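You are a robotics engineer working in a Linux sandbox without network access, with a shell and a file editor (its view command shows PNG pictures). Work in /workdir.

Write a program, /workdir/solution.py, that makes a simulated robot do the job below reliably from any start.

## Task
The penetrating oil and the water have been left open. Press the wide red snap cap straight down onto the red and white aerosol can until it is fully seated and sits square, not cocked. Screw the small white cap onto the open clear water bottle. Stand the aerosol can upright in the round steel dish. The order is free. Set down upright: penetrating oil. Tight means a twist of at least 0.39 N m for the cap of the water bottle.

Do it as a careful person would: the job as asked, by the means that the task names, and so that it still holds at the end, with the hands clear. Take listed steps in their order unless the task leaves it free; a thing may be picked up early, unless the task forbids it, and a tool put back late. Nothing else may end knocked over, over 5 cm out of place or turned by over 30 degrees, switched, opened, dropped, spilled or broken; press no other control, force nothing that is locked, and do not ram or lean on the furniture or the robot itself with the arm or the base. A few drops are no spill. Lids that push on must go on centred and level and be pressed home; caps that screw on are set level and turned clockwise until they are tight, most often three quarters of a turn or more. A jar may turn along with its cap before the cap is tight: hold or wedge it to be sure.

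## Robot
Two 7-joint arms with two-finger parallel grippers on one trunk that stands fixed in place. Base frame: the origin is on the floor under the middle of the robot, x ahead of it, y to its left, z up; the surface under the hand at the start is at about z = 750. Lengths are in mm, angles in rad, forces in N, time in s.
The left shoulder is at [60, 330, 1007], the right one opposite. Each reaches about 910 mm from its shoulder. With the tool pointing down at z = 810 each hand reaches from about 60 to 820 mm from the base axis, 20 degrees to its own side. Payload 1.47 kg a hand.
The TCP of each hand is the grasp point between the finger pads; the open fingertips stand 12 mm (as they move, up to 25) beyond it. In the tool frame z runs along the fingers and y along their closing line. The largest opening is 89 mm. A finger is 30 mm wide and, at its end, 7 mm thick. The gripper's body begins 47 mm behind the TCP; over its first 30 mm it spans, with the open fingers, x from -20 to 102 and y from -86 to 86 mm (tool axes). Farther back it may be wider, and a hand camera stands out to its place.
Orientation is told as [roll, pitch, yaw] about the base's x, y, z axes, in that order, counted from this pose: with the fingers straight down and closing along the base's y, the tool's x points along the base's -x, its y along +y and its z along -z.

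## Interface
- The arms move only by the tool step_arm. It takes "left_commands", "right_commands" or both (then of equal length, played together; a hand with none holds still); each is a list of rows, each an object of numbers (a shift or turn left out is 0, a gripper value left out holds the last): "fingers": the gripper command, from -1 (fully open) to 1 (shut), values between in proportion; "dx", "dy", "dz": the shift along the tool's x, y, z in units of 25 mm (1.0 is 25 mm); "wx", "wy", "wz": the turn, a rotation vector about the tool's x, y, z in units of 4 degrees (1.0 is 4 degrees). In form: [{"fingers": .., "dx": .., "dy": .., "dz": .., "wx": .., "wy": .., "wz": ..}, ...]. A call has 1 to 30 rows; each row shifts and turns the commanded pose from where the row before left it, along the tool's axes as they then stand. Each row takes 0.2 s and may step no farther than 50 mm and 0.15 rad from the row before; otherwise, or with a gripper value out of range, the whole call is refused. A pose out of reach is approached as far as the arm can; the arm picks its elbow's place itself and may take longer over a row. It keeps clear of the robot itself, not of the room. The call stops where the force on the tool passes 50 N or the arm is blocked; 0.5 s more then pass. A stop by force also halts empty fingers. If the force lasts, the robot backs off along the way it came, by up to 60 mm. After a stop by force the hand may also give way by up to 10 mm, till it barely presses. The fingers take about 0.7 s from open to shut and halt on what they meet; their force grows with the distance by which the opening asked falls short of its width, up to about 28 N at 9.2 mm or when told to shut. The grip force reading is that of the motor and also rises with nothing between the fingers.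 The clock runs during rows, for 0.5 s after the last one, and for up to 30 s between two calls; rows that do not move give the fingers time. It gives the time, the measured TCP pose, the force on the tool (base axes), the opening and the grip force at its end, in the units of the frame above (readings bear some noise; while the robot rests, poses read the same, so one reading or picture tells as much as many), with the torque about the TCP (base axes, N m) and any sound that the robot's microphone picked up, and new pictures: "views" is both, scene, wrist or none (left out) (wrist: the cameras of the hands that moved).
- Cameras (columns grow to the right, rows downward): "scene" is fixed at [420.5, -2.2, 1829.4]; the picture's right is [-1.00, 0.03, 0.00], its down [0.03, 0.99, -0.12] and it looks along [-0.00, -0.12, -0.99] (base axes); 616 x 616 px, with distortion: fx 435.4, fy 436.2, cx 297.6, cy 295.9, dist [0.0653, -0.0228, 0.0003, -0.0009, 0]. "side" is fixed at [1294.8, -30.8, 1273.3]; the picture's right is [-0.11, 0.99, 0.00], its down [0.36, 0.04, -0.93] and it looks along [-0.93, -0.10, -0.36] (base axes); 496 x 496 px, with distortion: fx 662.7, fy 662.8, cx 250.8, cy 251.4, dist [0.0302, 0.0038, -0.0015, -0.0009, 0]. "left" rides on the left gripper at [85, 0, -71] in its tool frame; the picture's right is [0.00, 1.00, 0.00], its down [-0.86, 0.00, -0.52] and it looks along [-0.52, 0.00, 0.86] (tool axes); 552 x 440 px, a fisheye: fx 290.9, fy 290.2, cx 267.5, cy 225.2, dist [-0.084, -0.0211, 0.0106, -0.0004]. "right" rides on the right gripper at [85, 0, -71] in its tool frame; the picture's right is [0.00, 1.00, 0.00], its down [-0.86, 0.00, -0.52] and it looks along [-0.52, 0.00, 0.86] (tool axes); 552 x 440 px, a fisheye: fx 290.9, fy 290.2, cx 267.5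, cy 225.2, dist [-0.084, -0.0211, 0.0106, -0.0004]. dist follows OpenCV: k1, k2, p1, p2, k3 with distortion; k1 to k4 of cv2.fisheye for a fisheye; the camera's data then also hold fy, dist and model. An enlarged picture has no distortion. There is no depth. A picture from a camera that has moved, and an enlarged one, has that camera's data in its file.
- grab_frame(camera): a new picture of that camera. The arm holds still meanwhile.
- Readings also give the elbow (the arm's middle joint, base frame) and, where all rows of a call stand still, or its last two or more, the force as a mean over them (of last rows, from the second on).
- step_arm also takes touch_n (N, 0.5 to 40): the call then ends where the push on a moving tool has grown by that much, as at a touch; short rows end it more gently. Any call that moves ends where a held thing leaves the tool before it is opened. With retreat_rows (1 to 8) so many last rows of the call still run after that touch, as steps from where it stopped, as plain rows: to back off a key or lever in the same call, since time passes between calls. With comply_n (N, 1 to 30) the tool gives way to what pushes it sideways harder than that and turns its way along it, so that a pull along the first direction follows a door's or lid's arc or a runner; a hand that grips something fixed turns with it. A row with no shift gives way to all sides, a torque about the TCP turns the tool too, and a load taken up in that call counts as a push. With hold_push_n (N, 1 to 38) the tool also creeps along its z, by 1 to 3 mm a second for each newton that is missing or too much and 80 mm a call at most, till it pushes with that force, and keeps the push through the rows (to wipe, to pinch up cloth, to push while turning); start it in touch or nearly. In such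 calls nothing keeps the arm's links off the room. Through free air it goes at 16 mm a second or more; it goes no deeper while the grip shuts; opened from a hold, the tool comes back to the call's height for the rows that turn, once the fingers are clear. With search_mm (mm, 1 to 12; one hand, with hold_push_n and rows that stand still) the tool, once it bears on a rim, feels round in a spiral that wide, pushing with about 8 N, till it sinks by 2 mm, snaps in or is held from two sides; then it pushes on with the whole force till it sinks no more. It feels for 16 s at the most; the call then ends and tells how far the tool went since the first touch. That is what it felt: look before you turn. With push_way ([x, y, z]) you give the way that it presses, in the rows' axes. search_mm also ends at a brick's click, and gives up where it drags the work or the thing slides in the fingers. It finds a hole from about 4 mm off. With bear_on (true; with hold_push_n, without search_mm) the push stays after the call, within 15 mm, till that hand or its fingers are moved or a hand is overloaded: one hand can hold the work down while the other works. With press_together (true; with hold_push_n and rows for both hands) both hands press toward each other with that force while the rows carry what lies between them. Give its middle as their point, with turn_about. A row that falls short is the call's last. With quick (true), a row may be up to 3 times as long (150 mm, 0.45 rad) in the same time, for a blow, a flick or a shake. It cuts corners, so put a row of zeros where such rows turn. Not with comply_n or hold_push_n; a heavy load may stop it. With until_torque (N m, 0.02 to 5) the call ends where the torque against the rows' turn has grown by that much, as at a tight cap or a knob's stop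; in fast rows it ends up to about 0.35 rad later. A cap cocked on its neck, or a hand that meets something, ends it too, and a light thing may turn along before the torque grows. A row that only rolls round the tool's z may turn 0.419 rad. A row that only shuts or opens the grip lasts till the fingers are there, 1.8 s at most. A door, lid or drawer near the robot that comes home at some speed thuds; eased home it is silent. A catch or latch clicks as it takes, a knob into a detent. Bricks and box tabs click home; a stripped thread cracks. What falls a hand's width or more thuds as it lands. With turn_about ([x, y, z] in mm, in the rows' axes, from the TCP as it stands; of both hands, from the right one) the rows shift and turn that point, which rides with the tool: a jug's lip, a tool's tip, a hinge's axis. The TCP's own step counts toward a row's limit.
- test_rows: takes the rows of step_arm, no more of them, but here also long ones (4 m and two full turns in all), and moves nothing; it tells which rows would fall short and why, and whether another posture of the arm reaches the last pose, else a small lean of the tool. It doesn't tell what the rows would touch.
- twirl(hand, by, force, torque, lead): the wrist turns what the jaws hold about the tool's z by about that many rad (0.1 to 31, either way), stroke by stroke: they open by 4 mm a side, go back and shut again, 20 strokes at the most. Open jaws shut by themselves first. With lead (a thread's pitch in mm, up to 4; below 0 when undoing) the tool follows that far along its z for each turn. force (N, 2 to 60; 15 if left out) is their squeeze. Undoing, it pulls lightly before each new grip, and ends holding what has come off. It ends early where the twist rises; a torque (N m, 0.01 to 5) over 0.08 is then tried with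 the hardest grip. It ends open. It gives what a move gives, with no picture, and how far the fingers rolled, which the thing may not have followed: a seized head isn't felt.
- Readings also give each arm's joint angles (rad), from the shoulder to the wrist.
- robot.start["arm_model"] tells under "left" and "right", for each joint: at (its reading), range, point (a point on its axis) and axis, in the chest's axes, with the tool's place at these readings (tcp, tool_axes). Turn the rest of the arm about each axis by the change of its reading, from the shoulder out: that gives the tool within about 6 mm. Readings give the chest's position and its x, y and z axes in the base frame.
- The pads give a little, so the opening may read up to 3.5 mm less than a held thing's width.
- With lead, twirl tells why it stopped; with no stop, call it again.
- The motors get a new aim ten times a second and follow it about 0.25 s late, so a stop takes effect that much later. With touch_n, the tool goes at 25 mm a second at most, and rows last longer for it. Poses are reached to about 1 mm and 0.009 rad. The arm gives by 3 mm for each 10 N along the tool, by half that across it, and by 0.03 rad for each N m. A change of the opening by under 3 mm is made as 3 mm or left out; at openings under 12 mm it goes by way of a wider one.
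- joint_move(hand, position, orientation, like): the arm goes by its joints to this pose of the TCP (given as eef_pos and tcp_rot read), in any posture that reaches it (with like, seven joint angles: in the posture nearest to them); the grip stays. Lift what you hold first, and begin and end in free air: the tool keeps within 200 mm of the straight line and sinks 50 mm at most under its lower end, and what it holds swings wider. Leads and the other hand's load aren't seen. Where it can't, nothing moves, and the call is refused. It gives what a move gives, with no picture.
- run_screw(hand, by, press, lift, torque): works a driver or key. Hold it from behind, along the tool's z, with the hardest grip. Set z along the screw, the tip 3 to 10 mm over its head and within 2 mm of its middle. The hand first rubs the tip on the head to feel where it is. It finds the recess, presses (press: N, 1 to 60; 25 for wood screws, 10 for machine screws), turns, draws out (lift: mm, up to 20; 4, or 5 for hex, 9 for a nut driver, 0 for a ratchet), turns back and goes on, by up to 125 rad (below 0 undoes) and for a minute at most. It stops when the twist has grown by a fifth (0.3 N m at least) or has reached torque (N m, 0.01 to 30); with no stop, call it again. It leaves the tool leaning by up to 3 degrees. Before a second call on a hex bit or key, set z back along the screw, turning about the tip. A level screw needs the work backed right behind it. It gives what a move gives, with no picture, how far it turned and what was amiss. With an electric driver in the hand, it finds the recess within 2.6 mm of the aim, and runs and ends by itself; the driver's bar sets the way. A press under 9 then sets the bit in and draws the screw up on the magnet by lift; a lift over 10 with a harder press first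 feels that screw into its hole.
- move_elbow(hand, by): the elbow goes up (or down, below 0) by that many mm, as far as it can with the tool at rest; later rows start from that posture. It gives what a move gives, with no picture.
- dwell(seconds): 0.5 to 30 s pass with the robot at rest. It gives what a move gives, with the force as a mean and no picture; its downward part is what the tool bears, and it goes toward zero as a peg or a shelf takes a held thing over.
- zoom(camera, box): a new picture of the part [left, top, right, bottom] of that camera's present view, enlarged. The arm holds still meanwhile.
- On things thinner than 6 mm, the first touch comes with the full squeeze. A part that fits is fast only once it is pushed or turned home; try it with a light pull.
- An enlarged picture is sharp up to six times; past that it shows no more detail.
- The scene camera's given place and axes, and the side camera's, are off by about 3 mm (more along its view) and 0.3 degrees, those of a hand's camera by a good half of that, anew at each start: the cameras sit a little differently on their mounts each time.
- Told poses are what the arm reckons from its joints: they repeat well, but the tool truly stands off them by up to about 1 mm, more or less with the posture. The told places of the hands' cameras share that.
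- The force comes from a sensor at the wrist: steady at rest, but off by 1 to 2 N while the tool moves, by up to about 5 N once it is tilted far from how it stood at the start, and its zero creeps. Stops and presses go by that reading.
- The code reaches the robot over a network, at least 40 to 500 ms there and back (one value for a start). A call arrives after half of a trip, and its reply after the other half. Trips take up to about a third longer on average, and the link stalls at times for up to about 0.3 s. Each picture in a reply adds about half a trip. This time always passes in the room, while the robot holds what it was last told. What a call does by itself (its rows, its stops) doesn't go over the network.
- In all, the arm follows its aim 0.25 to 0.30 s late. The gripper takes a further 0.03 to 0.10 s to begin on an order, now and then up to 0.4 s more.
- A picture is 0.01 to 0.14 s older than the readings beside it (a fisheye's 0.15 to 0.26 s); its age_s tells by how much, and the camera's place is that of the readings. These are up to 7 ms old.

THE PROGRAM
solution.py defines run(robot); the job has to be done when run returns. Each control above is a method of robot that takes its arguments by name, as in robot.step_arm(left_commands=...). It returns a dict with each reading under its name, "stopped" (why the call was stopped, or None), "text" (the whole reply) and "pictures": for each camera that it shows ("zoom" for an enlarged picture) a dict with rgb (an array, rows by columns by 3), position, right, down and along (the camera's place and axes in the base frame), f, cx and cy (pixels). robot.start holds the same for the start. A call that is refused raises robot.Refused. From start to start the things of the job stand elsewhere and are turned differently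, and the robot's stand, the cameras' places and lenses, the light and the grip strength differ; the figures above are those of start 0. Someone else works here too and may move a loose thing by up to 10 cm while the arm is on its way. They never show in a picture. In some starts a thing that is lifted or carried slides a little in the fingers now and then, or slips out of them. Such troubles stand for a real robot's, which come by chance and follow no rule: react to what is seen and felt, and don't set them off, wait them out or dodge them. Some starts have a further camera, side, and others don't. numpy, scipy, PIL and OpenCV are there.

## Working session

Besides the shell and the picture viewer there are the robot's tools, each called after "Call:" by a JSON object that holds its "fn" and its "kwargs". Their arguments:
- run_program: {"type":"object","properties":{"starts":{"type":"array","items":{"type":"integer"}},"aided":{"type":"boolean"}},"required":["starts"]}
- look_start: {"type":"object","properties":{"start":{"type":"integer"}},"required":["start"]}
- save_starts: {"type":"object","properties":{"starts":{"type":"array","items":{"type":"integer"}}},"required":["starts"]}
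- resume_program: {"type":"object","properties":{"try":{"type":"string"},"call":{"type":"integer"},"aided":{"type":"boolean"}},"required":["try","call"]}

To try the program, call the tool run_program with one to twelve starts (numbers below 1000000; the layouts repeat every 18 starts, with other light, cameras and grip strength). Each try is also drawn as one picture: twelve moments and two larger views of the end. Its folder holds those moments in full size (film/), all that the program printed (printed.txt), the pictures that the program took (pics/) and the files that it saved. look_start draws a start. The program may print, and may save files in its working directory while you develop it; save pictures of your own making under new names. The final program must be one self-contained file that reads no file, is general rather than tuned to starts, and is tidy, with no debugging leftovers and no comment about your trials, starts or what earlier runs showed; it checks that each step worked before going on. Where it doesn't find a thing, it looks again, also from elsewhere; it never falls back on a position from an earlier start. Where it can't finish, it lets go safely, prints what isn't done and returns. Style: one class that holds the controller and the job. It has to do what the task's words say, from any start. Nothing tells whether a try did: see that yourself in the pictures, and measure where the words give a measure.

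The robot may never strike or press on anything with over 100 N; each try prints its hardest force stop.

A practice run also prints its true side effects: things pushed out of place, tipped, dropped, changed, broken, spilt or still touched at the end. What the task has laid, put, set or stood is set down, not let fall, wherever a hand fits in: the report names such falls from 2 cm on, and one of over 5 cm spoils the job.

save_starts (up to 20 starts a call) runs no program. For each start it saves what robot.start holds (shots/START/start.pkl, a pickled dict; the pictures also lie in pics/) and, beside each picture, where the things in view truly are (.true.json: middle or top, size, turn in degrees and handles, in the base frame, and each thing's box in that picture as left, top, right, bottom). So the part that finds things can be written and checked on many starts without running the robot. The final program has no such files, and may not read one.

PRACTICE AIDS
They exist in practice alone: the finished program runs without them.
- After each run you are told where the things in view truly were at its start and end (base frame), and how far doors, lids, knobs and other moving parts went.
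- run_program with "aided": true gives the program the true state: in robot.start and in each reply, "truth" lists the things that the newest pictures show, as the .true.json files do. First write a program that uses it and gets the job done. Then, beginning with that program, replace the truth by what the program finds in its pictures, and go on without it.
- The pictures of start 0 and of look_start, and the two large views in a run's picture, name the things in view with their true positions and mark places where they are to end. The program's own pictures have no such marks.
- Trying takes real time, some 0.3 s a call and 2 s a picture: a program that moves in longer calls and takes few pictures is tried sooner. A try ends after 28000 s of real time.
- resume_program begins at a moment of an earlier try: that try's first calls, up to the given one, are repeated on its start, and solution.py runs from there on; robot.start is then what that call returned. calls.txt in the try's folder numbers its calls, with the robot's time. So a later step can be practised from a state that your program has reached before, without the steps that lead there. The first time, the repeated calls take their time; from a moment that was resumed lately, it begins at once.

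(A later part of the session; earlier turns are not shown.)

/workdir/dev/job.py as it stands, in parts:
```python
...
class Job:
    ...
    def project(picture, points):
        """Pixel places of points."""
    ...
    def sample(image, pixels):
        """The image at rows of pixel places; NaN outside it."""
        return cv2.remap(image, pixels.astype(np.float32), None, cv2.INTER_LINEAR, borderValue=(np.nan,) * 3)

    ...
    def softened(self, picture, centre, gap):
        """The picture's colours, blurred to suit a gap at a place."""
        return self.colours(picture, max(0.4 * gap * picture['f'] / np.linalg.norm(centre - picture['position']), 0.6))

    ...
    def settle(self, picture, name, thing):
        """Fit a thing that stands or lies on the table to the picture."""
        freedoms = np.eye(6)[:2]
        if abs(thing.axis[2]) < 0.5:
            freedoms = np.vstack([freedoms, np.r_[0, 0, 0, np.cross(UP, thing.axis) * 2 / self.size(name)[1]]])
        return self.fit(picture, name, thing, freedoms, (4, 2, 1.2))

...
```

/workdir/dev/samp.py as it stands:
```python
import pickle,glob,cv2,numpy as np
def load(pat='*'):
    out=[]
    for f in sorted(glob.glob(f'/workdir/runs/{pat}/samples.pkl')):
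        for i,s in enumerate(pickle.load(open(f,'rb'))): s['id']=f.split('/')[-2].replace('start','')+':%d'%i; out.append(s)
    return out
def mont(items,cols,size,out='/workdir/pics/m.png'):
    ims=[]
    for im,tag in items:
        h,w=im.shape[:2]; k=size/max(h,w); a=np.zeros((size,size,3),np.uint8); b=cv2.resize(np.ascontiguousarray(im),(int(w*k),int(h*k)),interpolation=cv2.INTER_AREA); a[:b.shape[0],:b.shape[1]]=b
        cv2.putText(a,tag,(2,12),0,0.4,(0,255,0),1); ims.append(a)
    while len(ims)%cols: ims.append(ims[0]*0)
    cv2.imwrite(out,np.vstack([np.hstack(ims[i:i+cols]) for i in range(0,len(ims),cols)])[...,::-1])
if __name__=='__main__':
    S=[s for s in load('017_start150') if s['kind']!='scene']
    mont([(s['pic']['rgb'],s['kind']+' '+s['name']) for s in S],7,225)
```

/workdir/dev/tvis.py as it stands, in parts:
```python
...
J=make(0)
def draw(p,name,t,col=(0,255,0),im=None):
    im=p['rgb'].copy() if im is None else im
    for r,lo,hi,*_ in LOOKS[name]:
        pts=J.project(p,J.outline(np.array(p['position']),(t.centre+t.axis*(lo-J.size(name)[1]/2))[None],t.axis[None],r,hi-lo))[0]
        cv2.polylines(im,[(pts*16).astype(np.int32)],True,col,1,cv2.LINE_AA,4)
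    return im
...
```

View /workdir/pics/m.png

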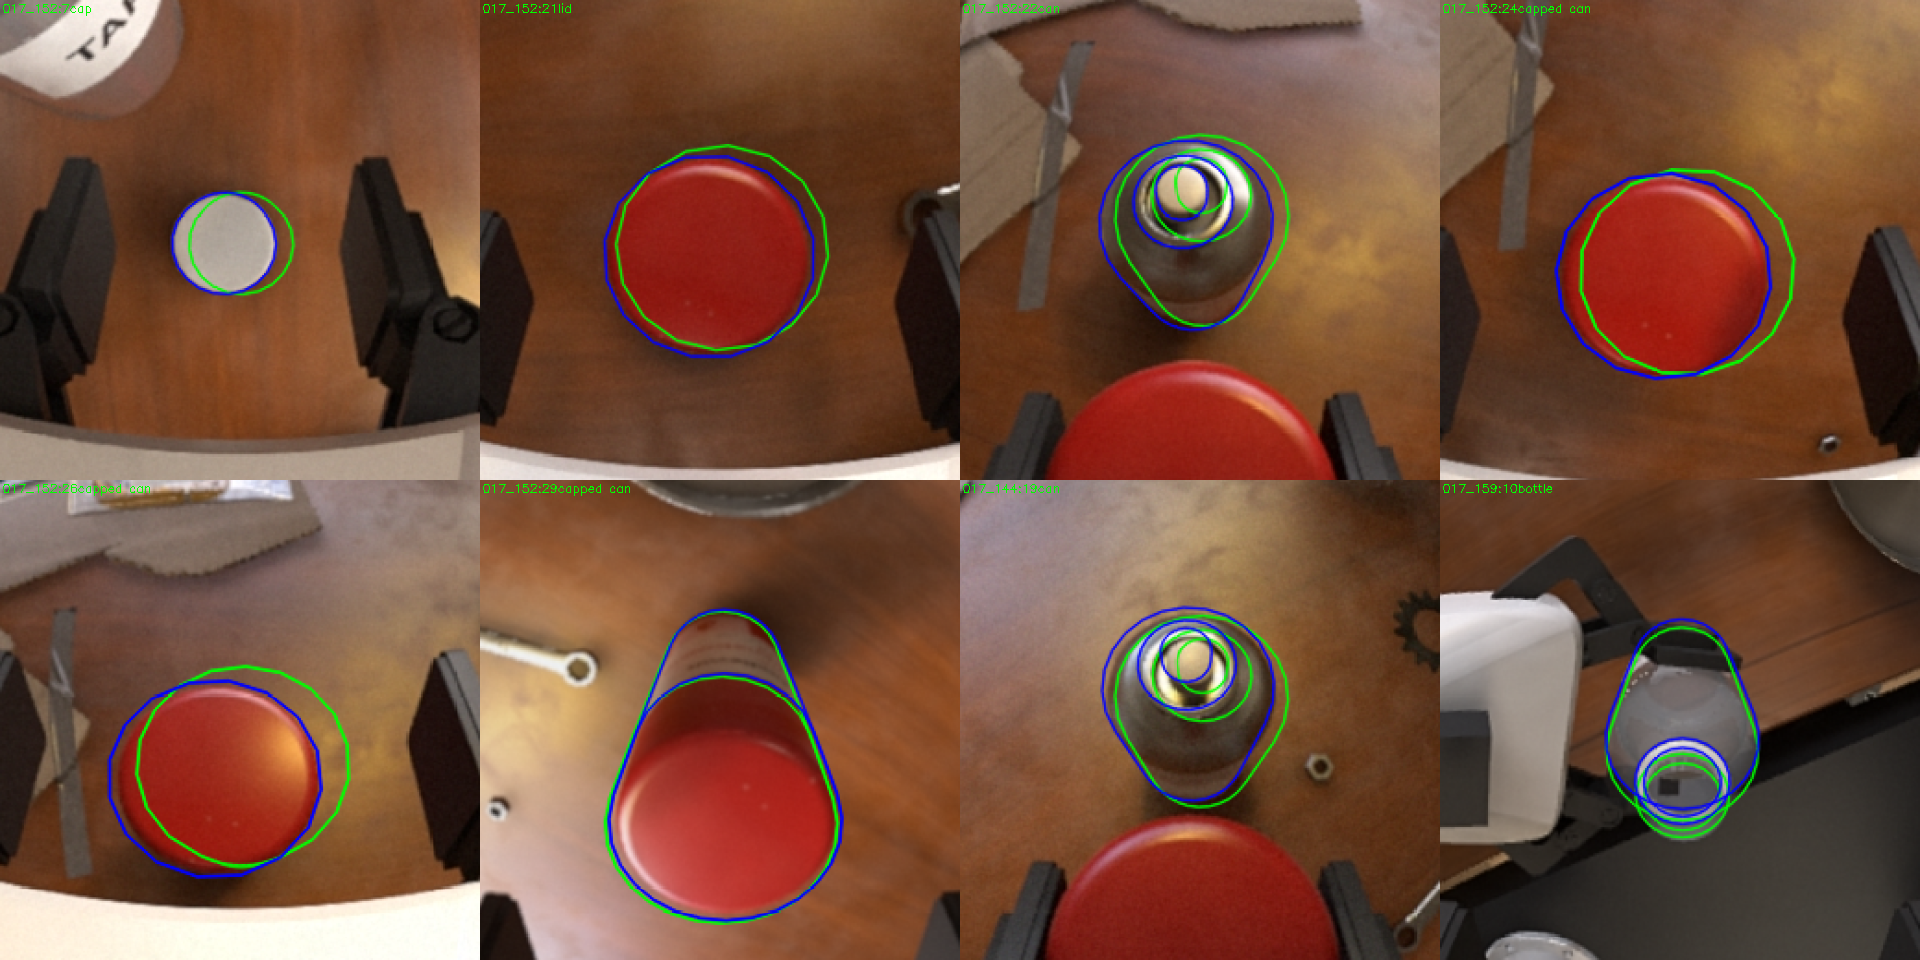

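```bash
cd /workdir/dev; cat > t2.py <<'E'
from tvis import *
# mean start picture of the hand cameras, with a model finger drawn in
ims=[]
for i in list(range(18))+list(range(108,144)):
    s=pickle.load(open(f'/workdir/shots/{i}/start.pkl','rb'))
    for h in HANDS: ims.append(s['pictures'][h]['rgb'])
p=dict(s['pictures']['left']); p.update(position=np.array([85,0,-71.]),right=[0,1,0],down=[-.8557,0,-.5175],along=[-.5175,0,.8557])
m=np.median(np.array(ims),0)
def big(im):
    k=5; x0,y0,w,h=90,190,360,190
    b=cv2.resize((255*(im/255.)**0.55).astype(np.uint8)[y0:y0+h,x0:x0+w],None,fx=k,fy=k,interpolation=cv2.INTER_CUBIC)
    for sg in(-1,1):
        for P in ([(-15,44.4,-28),(-15,44.4,12),(15,44.4,12),(15,44.4,-28)],[(15,44.4,12),(15,51.4,12),(15,51.4,-10)]):
            u=(J.project(p,np.array(P)*(1,sg,1))-(x0,y0)+.5)*k-.5; cv2.polylines(b,[u.astype(np.int32)],False,(0,255,0),1)
    return b
cv2.imwrite('/workdir/pics/m.png',np.vstack([big(m),big(ims[9])])[...,::-1])
E
python3 t2.py
```

```text
(no output)
```

View /workdir/pics/m.png

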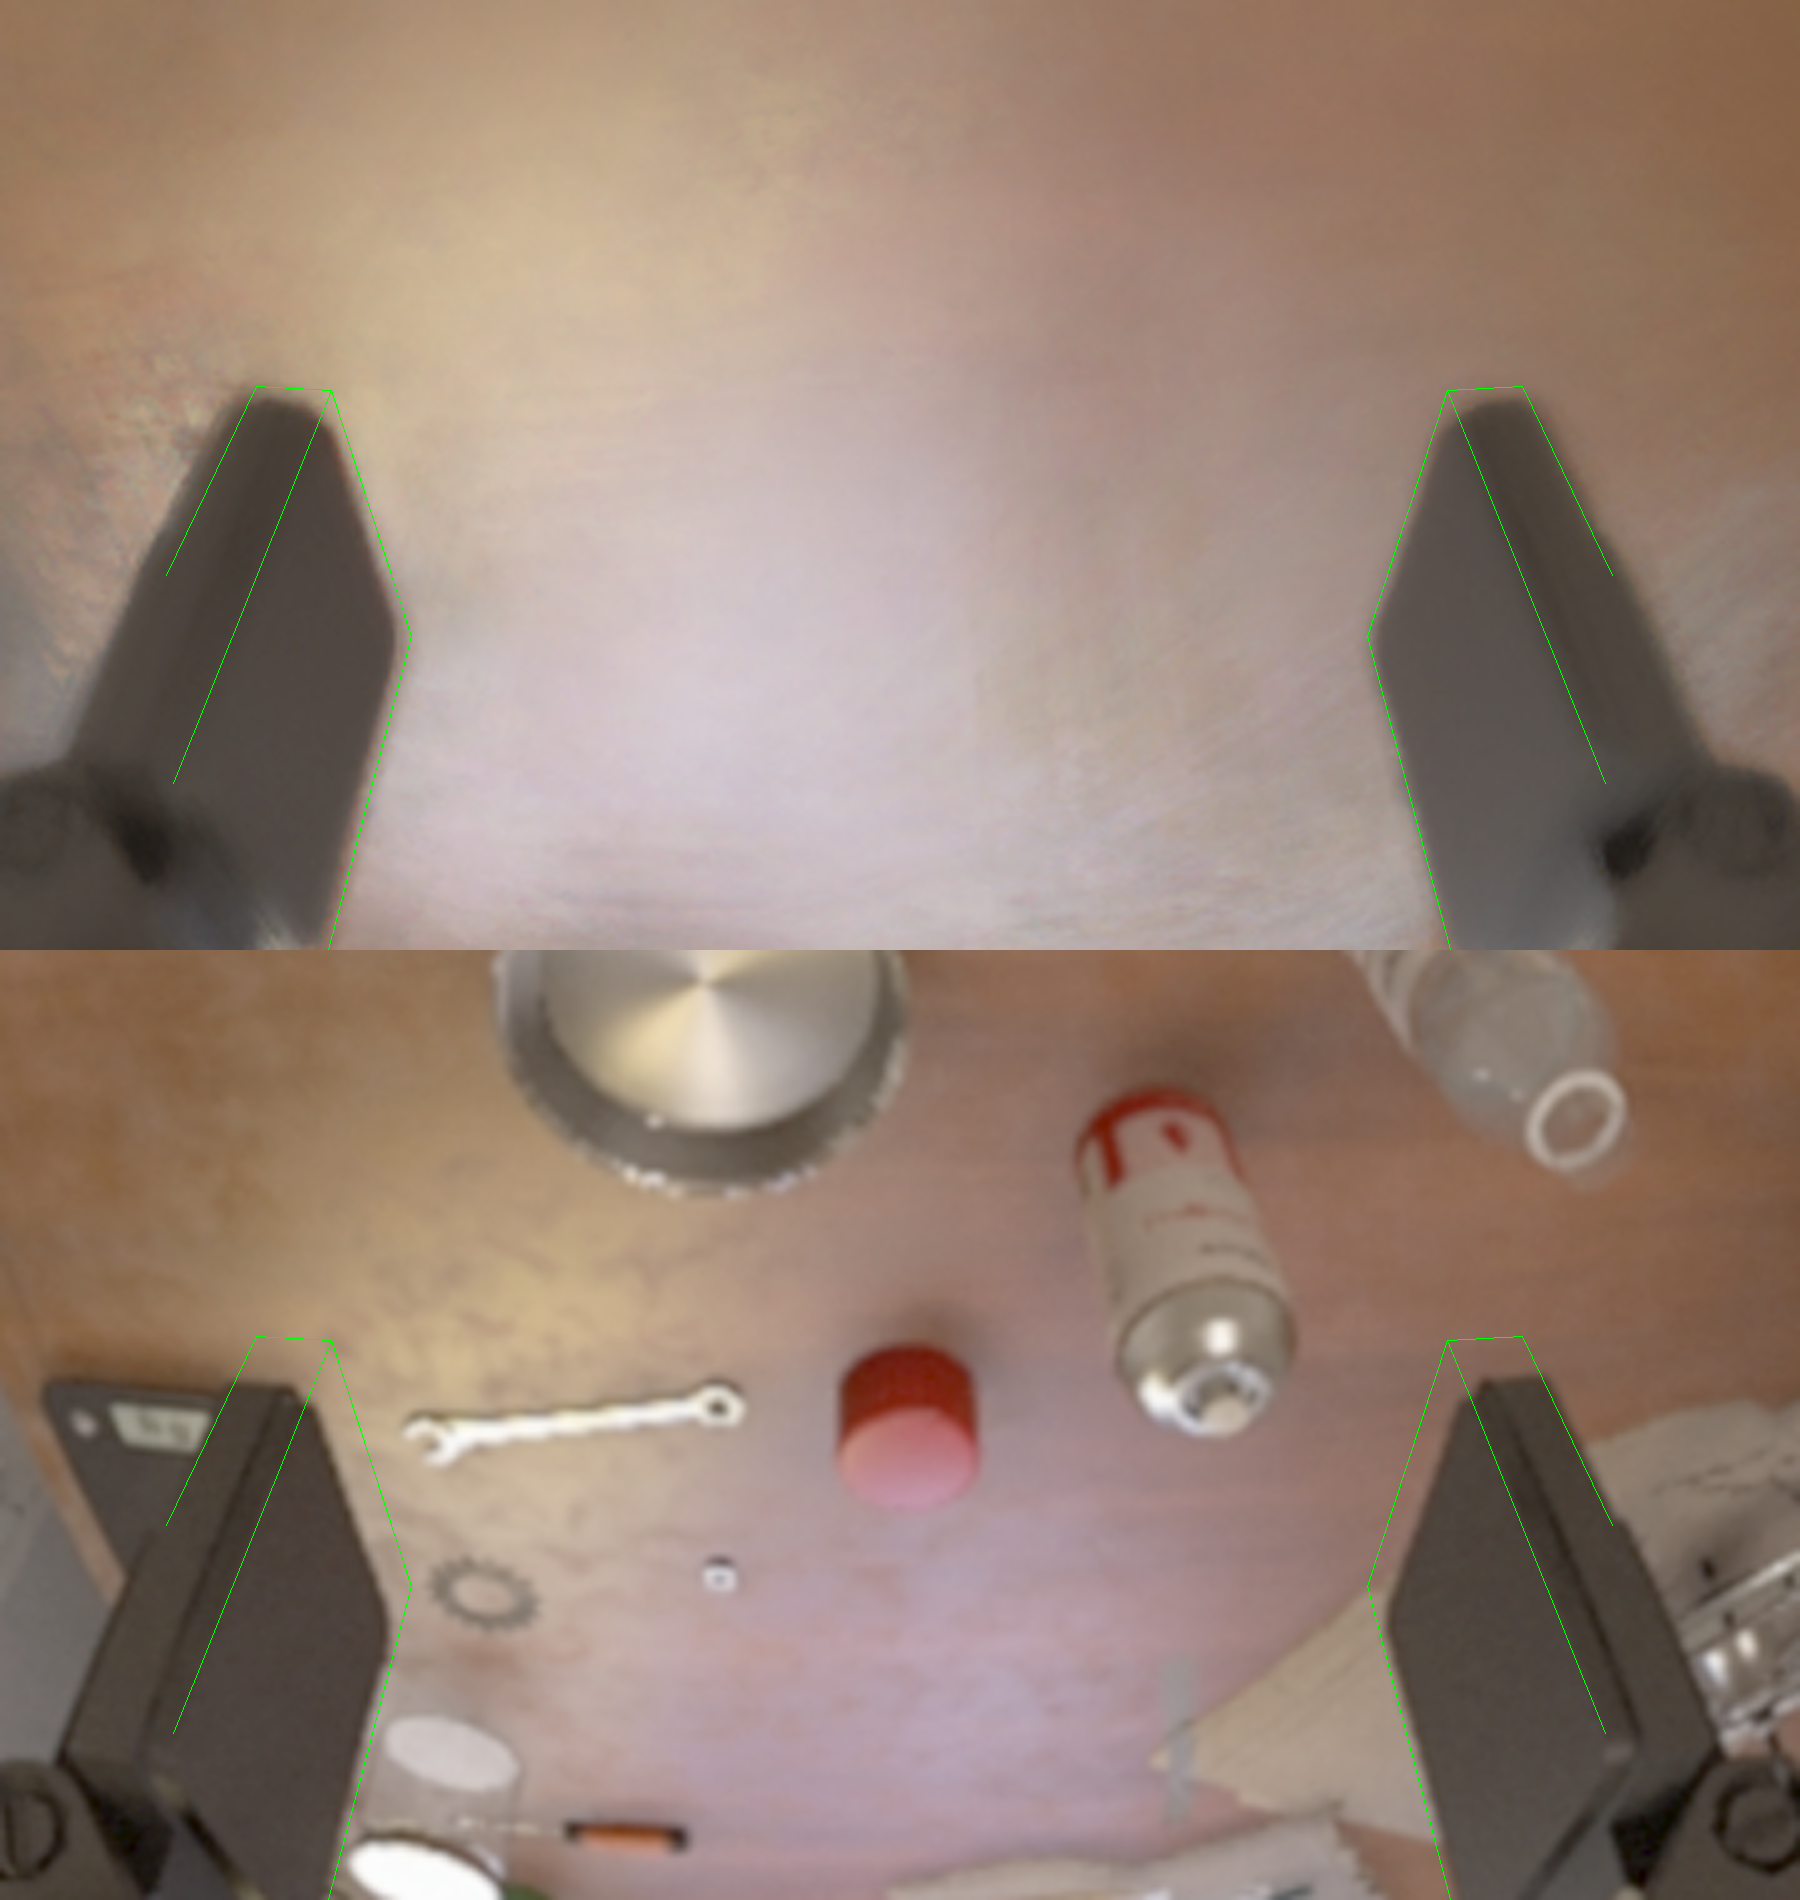

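```bash
cd /workdir/dev; cat > tfing.py <<'E'
from tvis import *
from scipy import optimize
def local(p,b=np.zeros(3)):
    q=dict(p); q.update(position=np.array([85,0,-71.])+b,right=[0,1,0],down=[-.8557,0,-.5175],along=[-.5175,0,.8557]); return q
def poly(V,n=(8,8,2,3,8,1)):
    V=np.array(V,float); return np.vstack([np.linspace(a,b,k,endpoint=False) for a,b,k in zip(V,np.roll(V,-1,0),n)])
def contrast(p,col,points,cue,depth,gap):
    eye=np.asarray(p['position']); pixels=J.project(p,points)
    along=np.roll(pixels,-1,1)-np.roll(pixels,1,1); L=np.linalg.norm(along,axis=2)+1e-6
    out=along[...,::-1]*np.float32((1,-1))/L[...,None]
    out*=np.sign(np.sum(out*(pixels-pixels.mean(1,keepdims=True)),(1,2))*depth)[:,None,None]
    out*=p['f']/np.linalg.norm(points-eye,axis=2,keepdims=True)
    o=J.sample(col,pixels+gap*out); t=0
    for ins in (min(gap,abs(depth)),abs(depth)):
        ch=J.sample(col,pixels-ins*out)-o; t=t+np.sum(np.nan_to_num(np.tanh(ch@np.float32(cue)))*L,1)/L.sum(1)/2
    return t
V0=np.array([(-15,45,-22),(-15,45,11),(13,45,11),(15,46.5,12),(15,52,12),(15,54,-25)],float)
DARK=(-1.2,-0.4,-0.2)
def sc(p,col,V,sh,gap): 
    P=poly(V); return sum(contrast(p,col,P*(1,s,1)+sh[:,None],DARK,2,gap) for s in(1,-1))/2
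G=np.stack(np.meshgrid(*[np.linspace(-1,1,5)]*3),-1).reshape(-1,3)
def fitf(p,V=V0):
    p=local(p); b=np.zeros(3)
    for gap in (4,2,1,0.6):
        col=J.softened(p,np.zeros(3),gap)
        for r in (1.5*gap,.5*gap):
            c=b+r*G; s=sc(p,col,V,c,gap); b=c[s.argmax()]
    return b,s.max()
if __name__=='__main__':
    P=[]
    for i in list(range(18))+list(range(108,144)):
        s=pickle.load(open(f'/workdir/shots/{i}/start.pkl','rb')); P+=[s['pictures'][h] for h in HANDS]
    V=V0.copy()
    for it in range(3):
        B=[fitf(p,V) for p in P]; b=np.array([x[0] for x in B]); s=np.array([x[1] for x in B])
        print('mean',b.mean(0),'sd',b.std(0),'max',abs(b).max(0),'score',np.percentile(s,[0,5,50,100]))
        m=b.mean(0)*(1,0,1); b-=m; V+=m
        idx=np.argsort(-s)[:30]; cols=[J.softened(local(P[i]),np.zeros(3),.6) for i in idx]
        f=lambda V:np.mean([sc(local(P[i]),c,V,b[i][None],.6)[0] for i,c in zip(idx,cols)])
        best=f(V)
        for st in (.6,.3):
          for v in range(6):
            for k in ((1,) if v in(0,5) else (1,2)):
              for d in(st,-st):
                W=V.copy(); W[v,k]+=d; x=f(W)
                if x>best: best,V=x,W
        print(best,V.round(1).tolist())
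E
time python3 tfing.py
```

```text
mean [-0.87 -0.25 -2.33] sd [1.48 1.05 3.04] max [ 4.2   2.85 12.75] score [0.41 0.45 0.65 0.74]
0.7290098 [[-15.9, 44.7, -24.3], [-15.9, 45.3, 9.6], [12.1, 44.4, 8.7], [14.1, 47.4, 9.7], [14.1, 52.6, 9.7], [14.1, 54.0, -27.3]]
mean [-0.04 -0.3  -1.89] sd [1.47 1.03 3.97] max [ 2.9   3.   11.95] score [0.41 0.44 0.62 0.77]
0.7347006 [[-15.9, 44.4, -26.2], [-15.9, 45.6, 8.6], [12.1, 44.7, 7.4], [14.1, 47.1, 8.1], [14.1, 52.9, 8.1], [14.1, 54.0, -29.2]]
mean [-0.1  -0.25 -1.3 ] sd [1.57 1.06 4.11] max [ 4.25  3.   10.45] score [0.41 0.44 0.51 0.79]
0.7318346 [[-16.0, 44.4, -27.5], [-16.0, 45.9, 8.2], [12.0, 44.7, 6.4], [14.0, 46.5, 6.8], [14.0, 52.9, 7.4], [14.0, 54.0, -30.5]]
real	0m9.986s
user	0m9.418s
sys	0m0.687s
```

```bash
cd /workdir/dev; cat > t3.py <<'E'
from tfing import *
it=[]
for i in range(8):
    s=pickle.load(open(f'/workdir/shots/{i}/start.pkl','rb')); p=s['pictures'][HANDS[i%2]]; b,q=fitf(p); k=3; x0,y0,w,h=90,230,360,160
    im=cv2.resize((255*(p['rgb']/255.)**0.55).astype(np.uint8)[y0:y0+h,x0:x0+w],None,fx=k,fy=k,interpolation=cv2.INTER_CUBIC)
    for sg in(1,-1):
        u=(J.project(local(p),V0*(1,sg,1)+b)-(x0,y0)+.5)*k-.5; cv2.polylines(im,[u.astype(np.int32)],True,(0,255,0),1)
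    cv2.putText(im,str(b)+' %.2f'%q,(400,30),0,.7,(0,255,0),2); it.append(im)
cv2.imwrite('/workdir/pics/m.png',np.vstack([np.hstack(it[i:i+2]) for i in range(0,8,2)])[...,::-1])
E
python3 t3.py
```

```text
(no output)
```

View /workdir/pics/m.png

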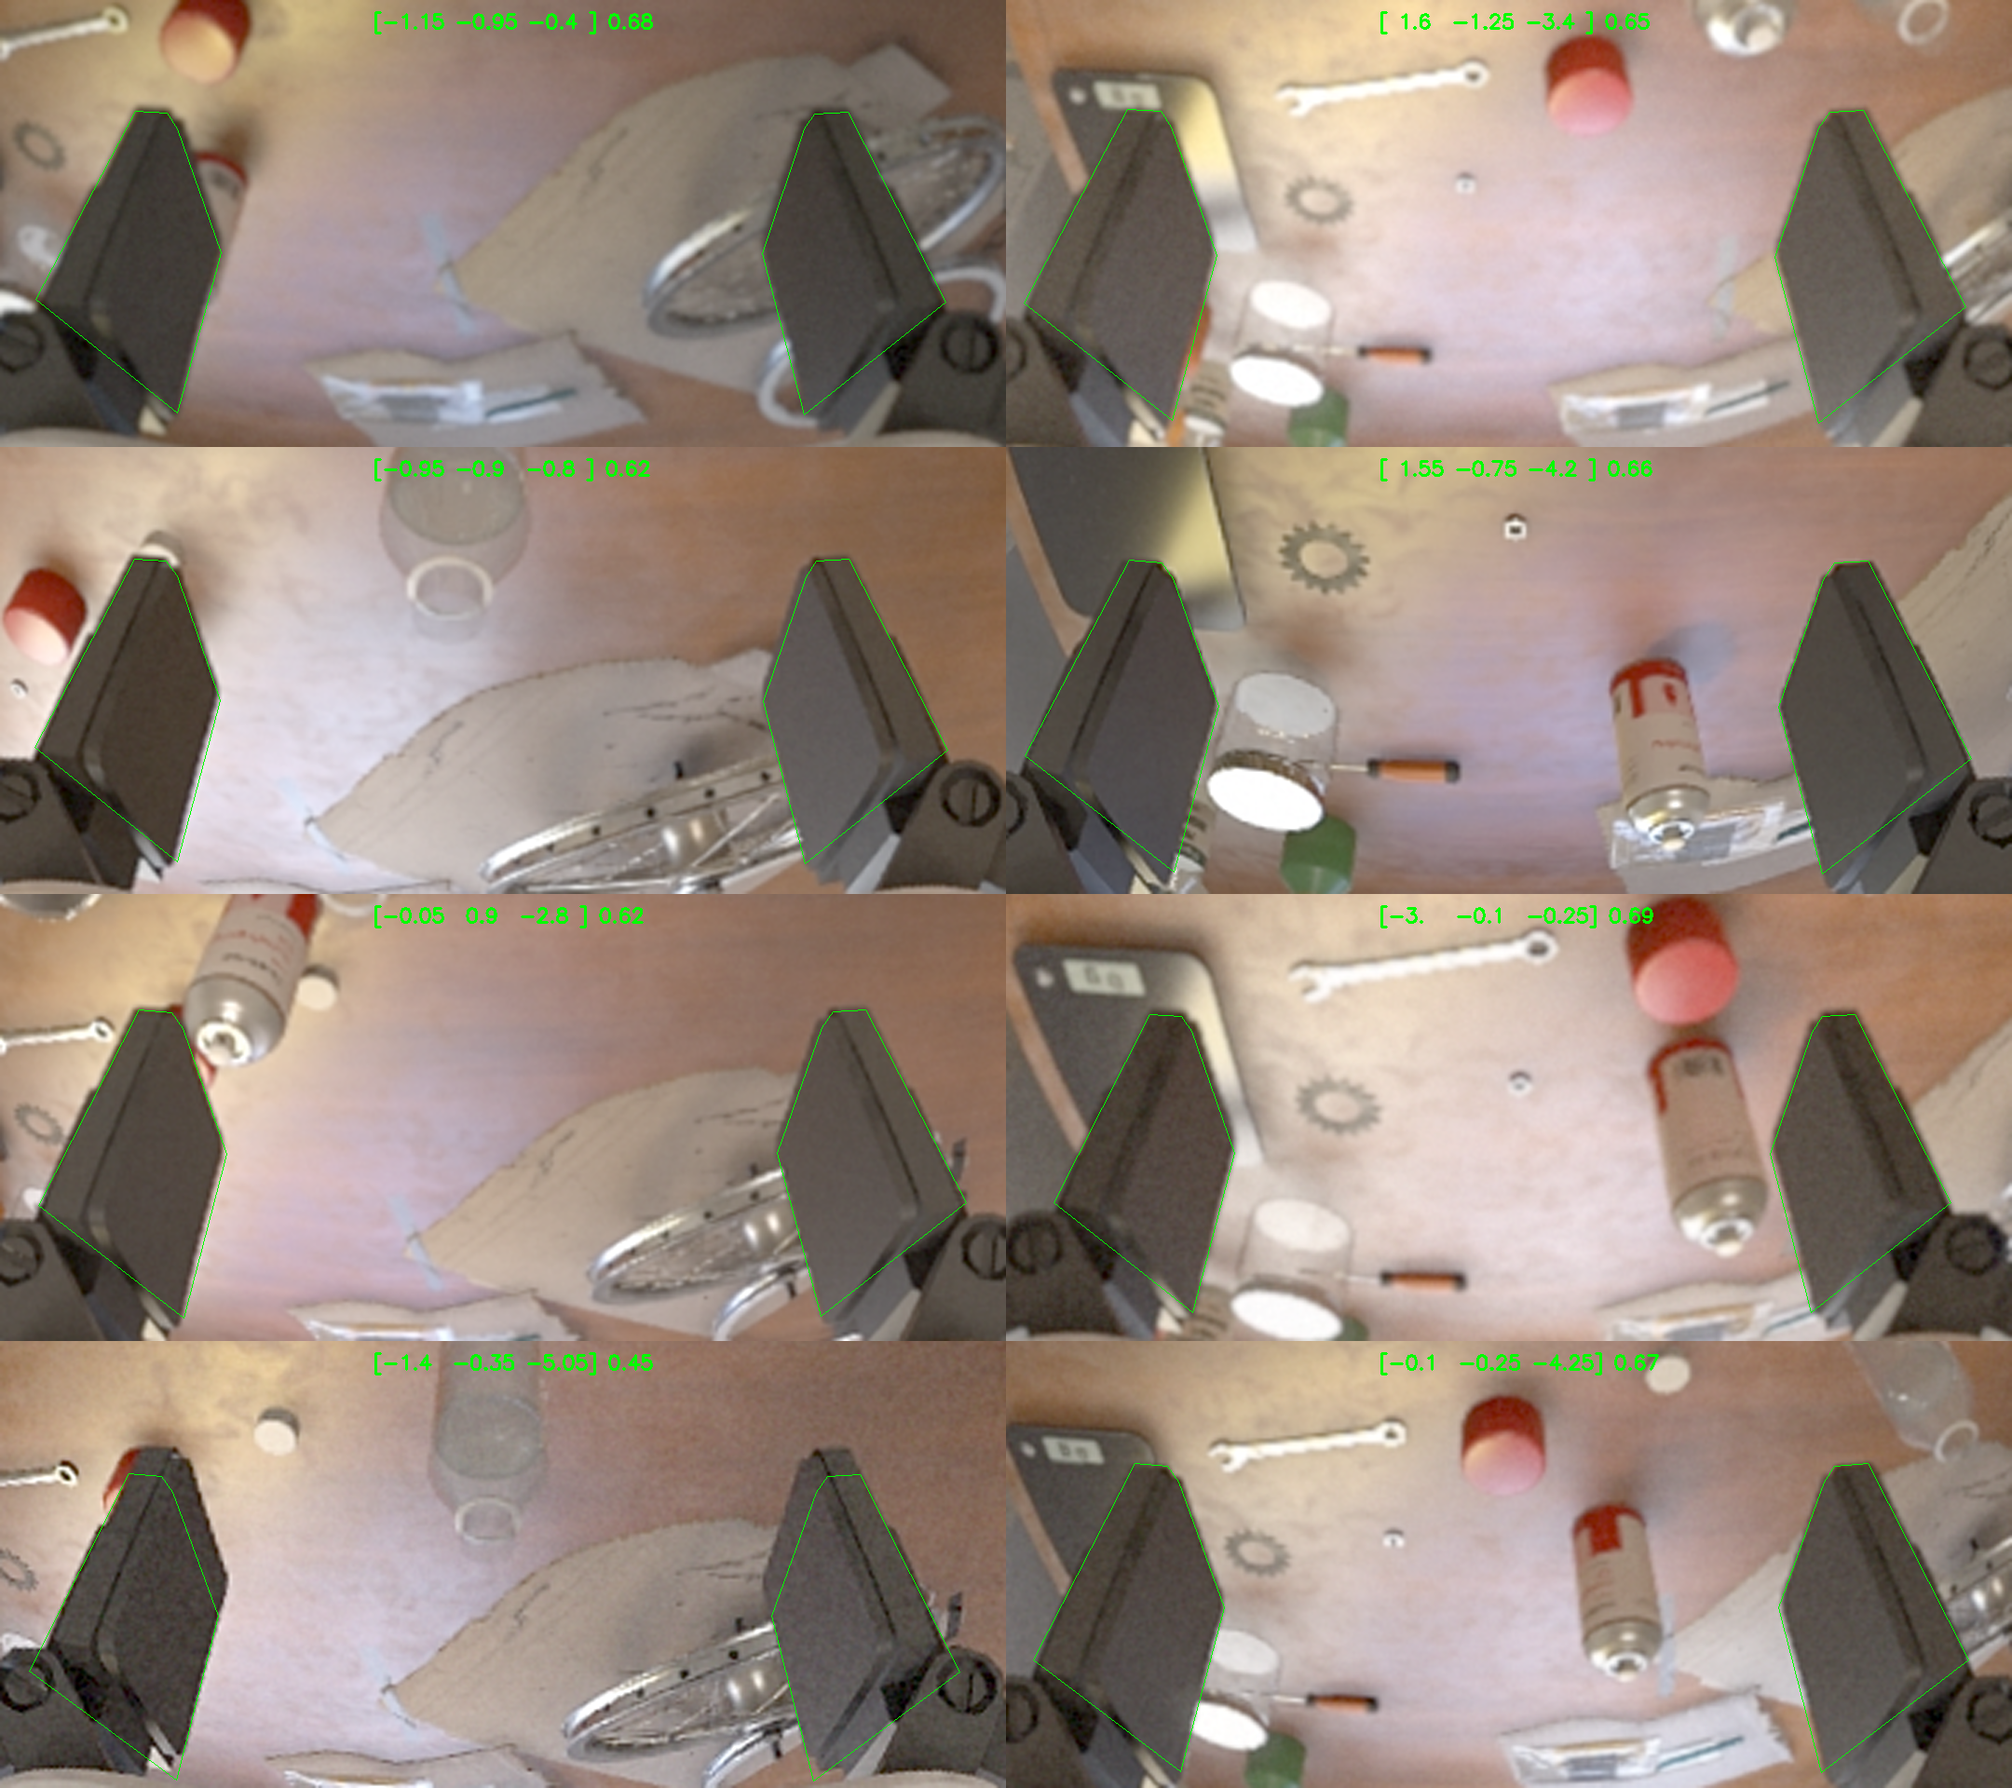

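```bash
cd /workdir/dev; cat > tfing.py <<'E'
from tvis import *
def local(p,b=np.zeros(3)):
    q=dict(p); q.update(position=np.array([85,0,-71.])+b,right=[0,1,0],down=[-.8557,0,-.5175],along=[-.5175,0,.8557]); return q
def poly(V,n=(8,8,2,3,8,1)):
    V=np.array(V,float); return np.vstack([np.linspace(a,b,k,endpoint=False) for a,b,k in zip(V,np.roll(V,-1,0),n)])
def contrast(p,col,points,cue,depth,gap):
    eye=np.asarray(p['position']); pixels=J.project(p,points)
    along=np.gradient(pixels,axis=1); L=np.linalg.norm(along,axis=2)+1e-6
    out=along[...,::-1]*np.float32((1,-1))/L[...,None]
    out*=np.sign(np.sum(out*(pixels-pixels.mean(1,keepdims=True)),(1,2))*depth)[:,None,None]
    out*=p['f']/np.linalg.norm(points-eye,axis=2,keepdims=True)
    o=J.sample(col,pixels+gap*out); t=0
    for ins in (min(gap,abs(depth)),abs(depth)):
        ch=J.sample(col,pixels-ins*out)-o; t=t+np.sum(np.nan_to_num(np.tanh(ch@np.float32(cue)))*L,1)/L.sum(1)/2
    return t
V0=np.array([(-15,45,-22),(-15,45,11),(13,45,11),(15,46.5,12),(15,52,12),(15,54,-25)],float)
DARK=(-0.7,-0.3,0)
def sc(p,col,V,sh,gap): 
    P=poly(V); return sum(contrast(p,col,P*(1,s,1)+sh[:,None],DARK,gap,gap) for s in(1,-1))/2
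G=np.stack(np.meshgrid(*[np.linspace(-1,1,9)]*3),-1).reshape(-1,3)
def fitf(p,V=V0):
    p=local(p); b=np.zeros(3)
    for gap,r in ((2,8),(1,3),(0.7,1)):
        col=J.softened(p,np.zeros(3),gap)
        c=b+r*G; s=sc(p,col,V,c,gap); b=c[s.argmax()]
    return b,s.max()
if __name__=='__main__':
    P=[]
    for i in list(range(18))+list(range(108,144)):
        s=pickle.load(open(f'/workdir/shots/{i}/start.pkl','rb')); P+=[s['pictures'][h] for h in HANDS]
    V=V0.copy()
    for it in range(3):
        B=[fitf(p,V) for p in P]; b=np.array([x[0] for x in B]); s=np.array([x[1] for x in B])
        print('mean',b.mean(0),'sd',b.std(0),'max',abs(b).max(0),'score',np.percentile(s,[0,5,50,100]))
        m=b.mean(0)*(1,0,1); b-=m; V+=m
        idx=np.argsort(-s)[:30]; cols=[J.softened(local(P[i]),np.zeros(3),.7) for i in idx]
        f=lambda V:np.mean([sc(local(P[i]),c,V,b[i][None],.7)[0] for i,c in zip(idx,cols)])
        best=f(V)
        for st in (.6,.3,.15):
          for v in range(6):
            for k in ((1,) if v in(0,5) else (1,2)):
              for d in(st,-st):
                W=V.copy(); W[v,k]+=d; x=f(W)
                if x>best: best,V=x,W
        print(best,V.round(1).tolist()); print(np.corrcoef(b.T))
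E
time python3 tfing.py
```

```text
mean [-0.7  -0.32 -0.38] sd [1.52 1.04 1.95] max [3.75 3.   5.25] score [0.56 0.59 0.65 0.76]
0.7168468 [[-15.7, 45.2, -22.4], [-15.7, 45.3, 11.7], [12.3, 45.0, 11.1], [14.3, 47.1, 11.2], [14.3, 52.3, 10.9], [14.3, 53.8, -25.4]]
[[ 1.    0.06 -0.59]
 [ 0.06  1.   -0.09]
 [-0.59 -0.09  1.  ]]
mean [-0.02 -0.33  0.02] sd [1.51 1.04 1.92] max [3. 3. 5.] score [0.58 0.61 0.67 0.78]
0.7181856 [[-15.7, 45.2, -22.4], [-15.7, 45.3, 11.7], [12.3, 45.0, 11.1], [14.3, 47.2, 11.2], [14.3, 52.3, 10.7], [14.3, 53.8, -25.4]]
[[ 1.    0.05 -0.58]
 [ 0.05  1.   -0.07]
 [-0.58 -0.07  1.  ]]
mean [ 0.   -0.33  0.02] sd [1.51 1.04 1.94] max [3. 3. 5.] score [0.58 0.61 0.67 0.78]
0.71843505 [[-15.7, 45.2, -22.3], [-15.7, 45.3, 11.7], [12.3, 45.0, 11.0], [14.3, 47.2, 11.2], [14.3, 52.3, 10.8], [14.3, 53.8, -25.3]]
[[ 1.    0.05 -0.6 ]
 [ 0.05  1.   -0.06]
 [-0.6  -0.06  1.  ]]
real	0m12.180s
user	0m11.764s
sys	0m0.599s
```

```bash
cd /workdir/dev; cat > terr2.py <<'E'
from tfing import *
V=np.array([[-15.7, 45.2, -22.3], [-15.7, 45.3, 11.7], [12.3, 45.0, 11.0], [14.3, 47.2, 11.2], [14.3, 52.3, 10.8], [14.3, 53.8, -25.3]])
S=load(); E0=[];E1=[]
for s in S:
    if s['kind']!='hand' or s['name'] not in('bottle','lid','capped can'): continue
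    n=s['name']; c=tru(s,n); x,R=s['tool']; p=s['pic']
    b,q=fitf(p,V); p2=dict(p,position=np.array(p['position'])-R@b)
    f=J.settle(p,n,NS(centre=c,axis=UP)); f2=J.settle(p2,n,NS(centre=c,axis=UP))
    y=R[:,1]; a=np.cross(UP,y); e0=(f.centre-c); e1=f2.centre-c; E0.append((e0@a,e0@y)); E1.append((e1@a,e1@y))
    if s['id'][4:7] in('152','159','144','146'): print(s['id'],n,'b',b,'%.2f'%q,'err',np.array(E0[-1]),'->',np.array(E1[-1]),'tilt %.0f'%np.degrees(np.arctan2(R[2,0],-R[2,2])))
print(np.mean(E0,0),np.std(E0,0),np.mean(E1,0),np.std(E1,0))
E
python3 terr2.py
```

```text
017_144:6 bottle b [ 0.75  0.25 -2.25] 0.53 err [0.32 1.07] -> [0.68 0.73] tilt -0
017_144:8 bottle b [ 0.75  0.25 -2.25] 0.64 err [0.66 1.44] -> [1.23 1.31] tilt -0
017_144:10 bottle b [ 0.5  0.5 -2.5] 0.63 err [ 0.03 -0.71] -> [ 0.96 -1.17] tilt -0
017_144:17 lid b [-0.75 -0.75  4.25] 0.44 err [ 4.01 -2.73] -> [ 0.91 -1.55] tilt 35
017_144:18 lid b [-1.   -0.75  4.25] 0.47 err [ 2.85 -0.07] -> [ 0.47 -1.66] tilt 35
017_144:21 capped can b [-0.5  -0.75  3.25] 0.47 err [5.13 0.07] -> [-1.   -0.08] tilt 35
017_144:23 capped can b [-0.75 -0.75  3.5 ] 0.46 err [1.93 0.18] -> [-0.92  0.79] tilt 65
017_144:24 capped can b [-0.75 -0.75  3.75] 0.45 err [1.55 0.64] -> [-1.42 -0.01] tilt 65
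017_144:26 capped can b [-1.   -0.75  3.75] 0.70 err [-0.73 -0.33] -> [-0.43 -0.26] tilt -0
017_144:27 capped can b [-1.   -0.75  3.75] 0.70 err [-2.1  -1.01] -> [-1.45 -0.47] tilt -0
017_146:6 bottle b [ 2.25  2.75 -2.5 ] 0.60 err [1.05 2.51] -> [0. 0.] tilt -0
017_146:8 bottle b [ 2.25  2.75 -2.5 ] 0.62 err [0.64 3.25] -> [-0.11  0.34] tilt -0
017_146:10 bottle b [ 2.25  2.75 -2.25] 0.59 err [3.   2.03] -> [ 1.78 -1.05] tilt 0
017_146:17 lid b [ 0.    1.25 -0.5 ] 0.64 err [0.13 1.38] -> [0.29 0.41] tilt 50
017_146:18 lid b [ 0.   1.5 -0.5] 0.67 err [-0.47  1.57] -> [-0.24  0.18] tilt 50
017_146:21 capped can b [ 0.25  1.25 -1.  ] 0.69 err [-0.08  2.62] -> [1.65 1.4 ] tilt 50
017_146:23 capped can b [ 0.25  1.5  -1.  ] 0.59 err [-1.85  3.2 ] -> [-1.05  1.84] tilt 65
017_146:24 capped can b [ 0.25  1.5  -1.  ] 0.59 err [-1.63  3.01] -> [-0.78  2.  ] tilt 65
017_146:26 capped can b [ 0.25  1.5  -1.25] 0.71 err [-1.02  0.57] -> [-1.49 -1.03] tilt 0
017_146:27 capped can b [ 0.25  1.5  -1.25] 0.70 err [-0.6   0.54] -> [-1.49 -1.03] tilt 0
017_152:9 bottle b [-0.25 -2.5  -1.25] 0.66 err [ 1.98 -2.36] -> [ 3.08 -0.06] tilt -0
017_152:11 bottle b [-0.25 -2.5  -1.25] 0.66 err [ 2.68 -2.26] -> [3.56 0.08] tilt -0
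017_152:13 bottle b [-0.25 -2.5  -1.25] 0.40 err [-1.7 -3.1] -> [-0.76 -0.68] tilt 0
017_152:20 lid b [-0.5  -2.5  -0.75] 0.37 err [-1.18 -4.3 ] -> [-0.15 -2.02] tilt 35
017_152:21 lid b [-0.25 -2.5  -0.75] 0.39 err [-2.94 -4.12] -> [-2.45 -1.35] tilt 35
017_152:24 capped can b [ 0.   -2.5  -1.25] 0.42 err [-1.29 -7.4 ] -> [-0.59 -5.45] tilt 35
017_152:26 capped can b [-0.5  -2.5  -0.75] 0.47 err [-4.87 -8.97] -> [-3.91 -6.46] tilt 65
017_152:27 capped can b [-0.5  -2.5  -0.75] 0.47 err [-5.16 -9.58] -> [-4.4  -6.76] tilt 65
017_152:29 capped can b [ 1.    0.75 -1.25] 0.69 err [1.13 1.2 ] -> [-0.47  0.17] tilt -0
017_152:30 capped can b [ 1.    0.75 -1.25] 0.69 err [2.25 0.02] -> [-0.88  0.27] tilt -0
017_159:6 bottle b [ 3.25  1.   -1.5 ] 0.72 err [2.24 1.11] -> [-0.18  0.09] tilt -0
017_159:8 bottle b [ 3.25  1.   -1.25] 0.73 err [2.01 0.67] -> [-0.4  -0.36] tilt -0
017_159:10 bottle b [ 2.75  1.   -2.25] 0.39 err [5.59 0.01] -> [ 3.76 -0.76] tilt 0
017_159:17 lid b [2.75 0.75 0.  ] 0.39 err [ 4.1  -0.39] -> [ 2.47 -1.4 ] tilt 35
017_159:18 lid b [ 3.    1.   -0.25] 0.39 err [ 3.53 -0.13] -> [ 1.52 -0.91] tilt 35
[ 0.17 -0.3 ] [1.93 2.41] [-0.08 -0.38] [1.34 1.52]
```

```bash
cd /workdir/dev; cat > t4.py <<'E'
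from tvis import *
S=[s for s in load() if s['kind'] in('held','heldzoom') and not(s['kind']=='held' and s['name']=='cap')]
it=[]
for n in ('cap','lid','capped can'):
  for s in [s for s in S if s['name']==n][:6]:
    x,R=s['tool']; c,a=s['guess']; t=NS(centre=x+R@c,axis=R@a)
    im=draw(s['pic'],n,t)
    if n!='cap': im=im[140:440,118:418]
    it.append((im,s['id']))
mont(it,6,320)
E
python3 t4.py
```

```text
(no output)
```

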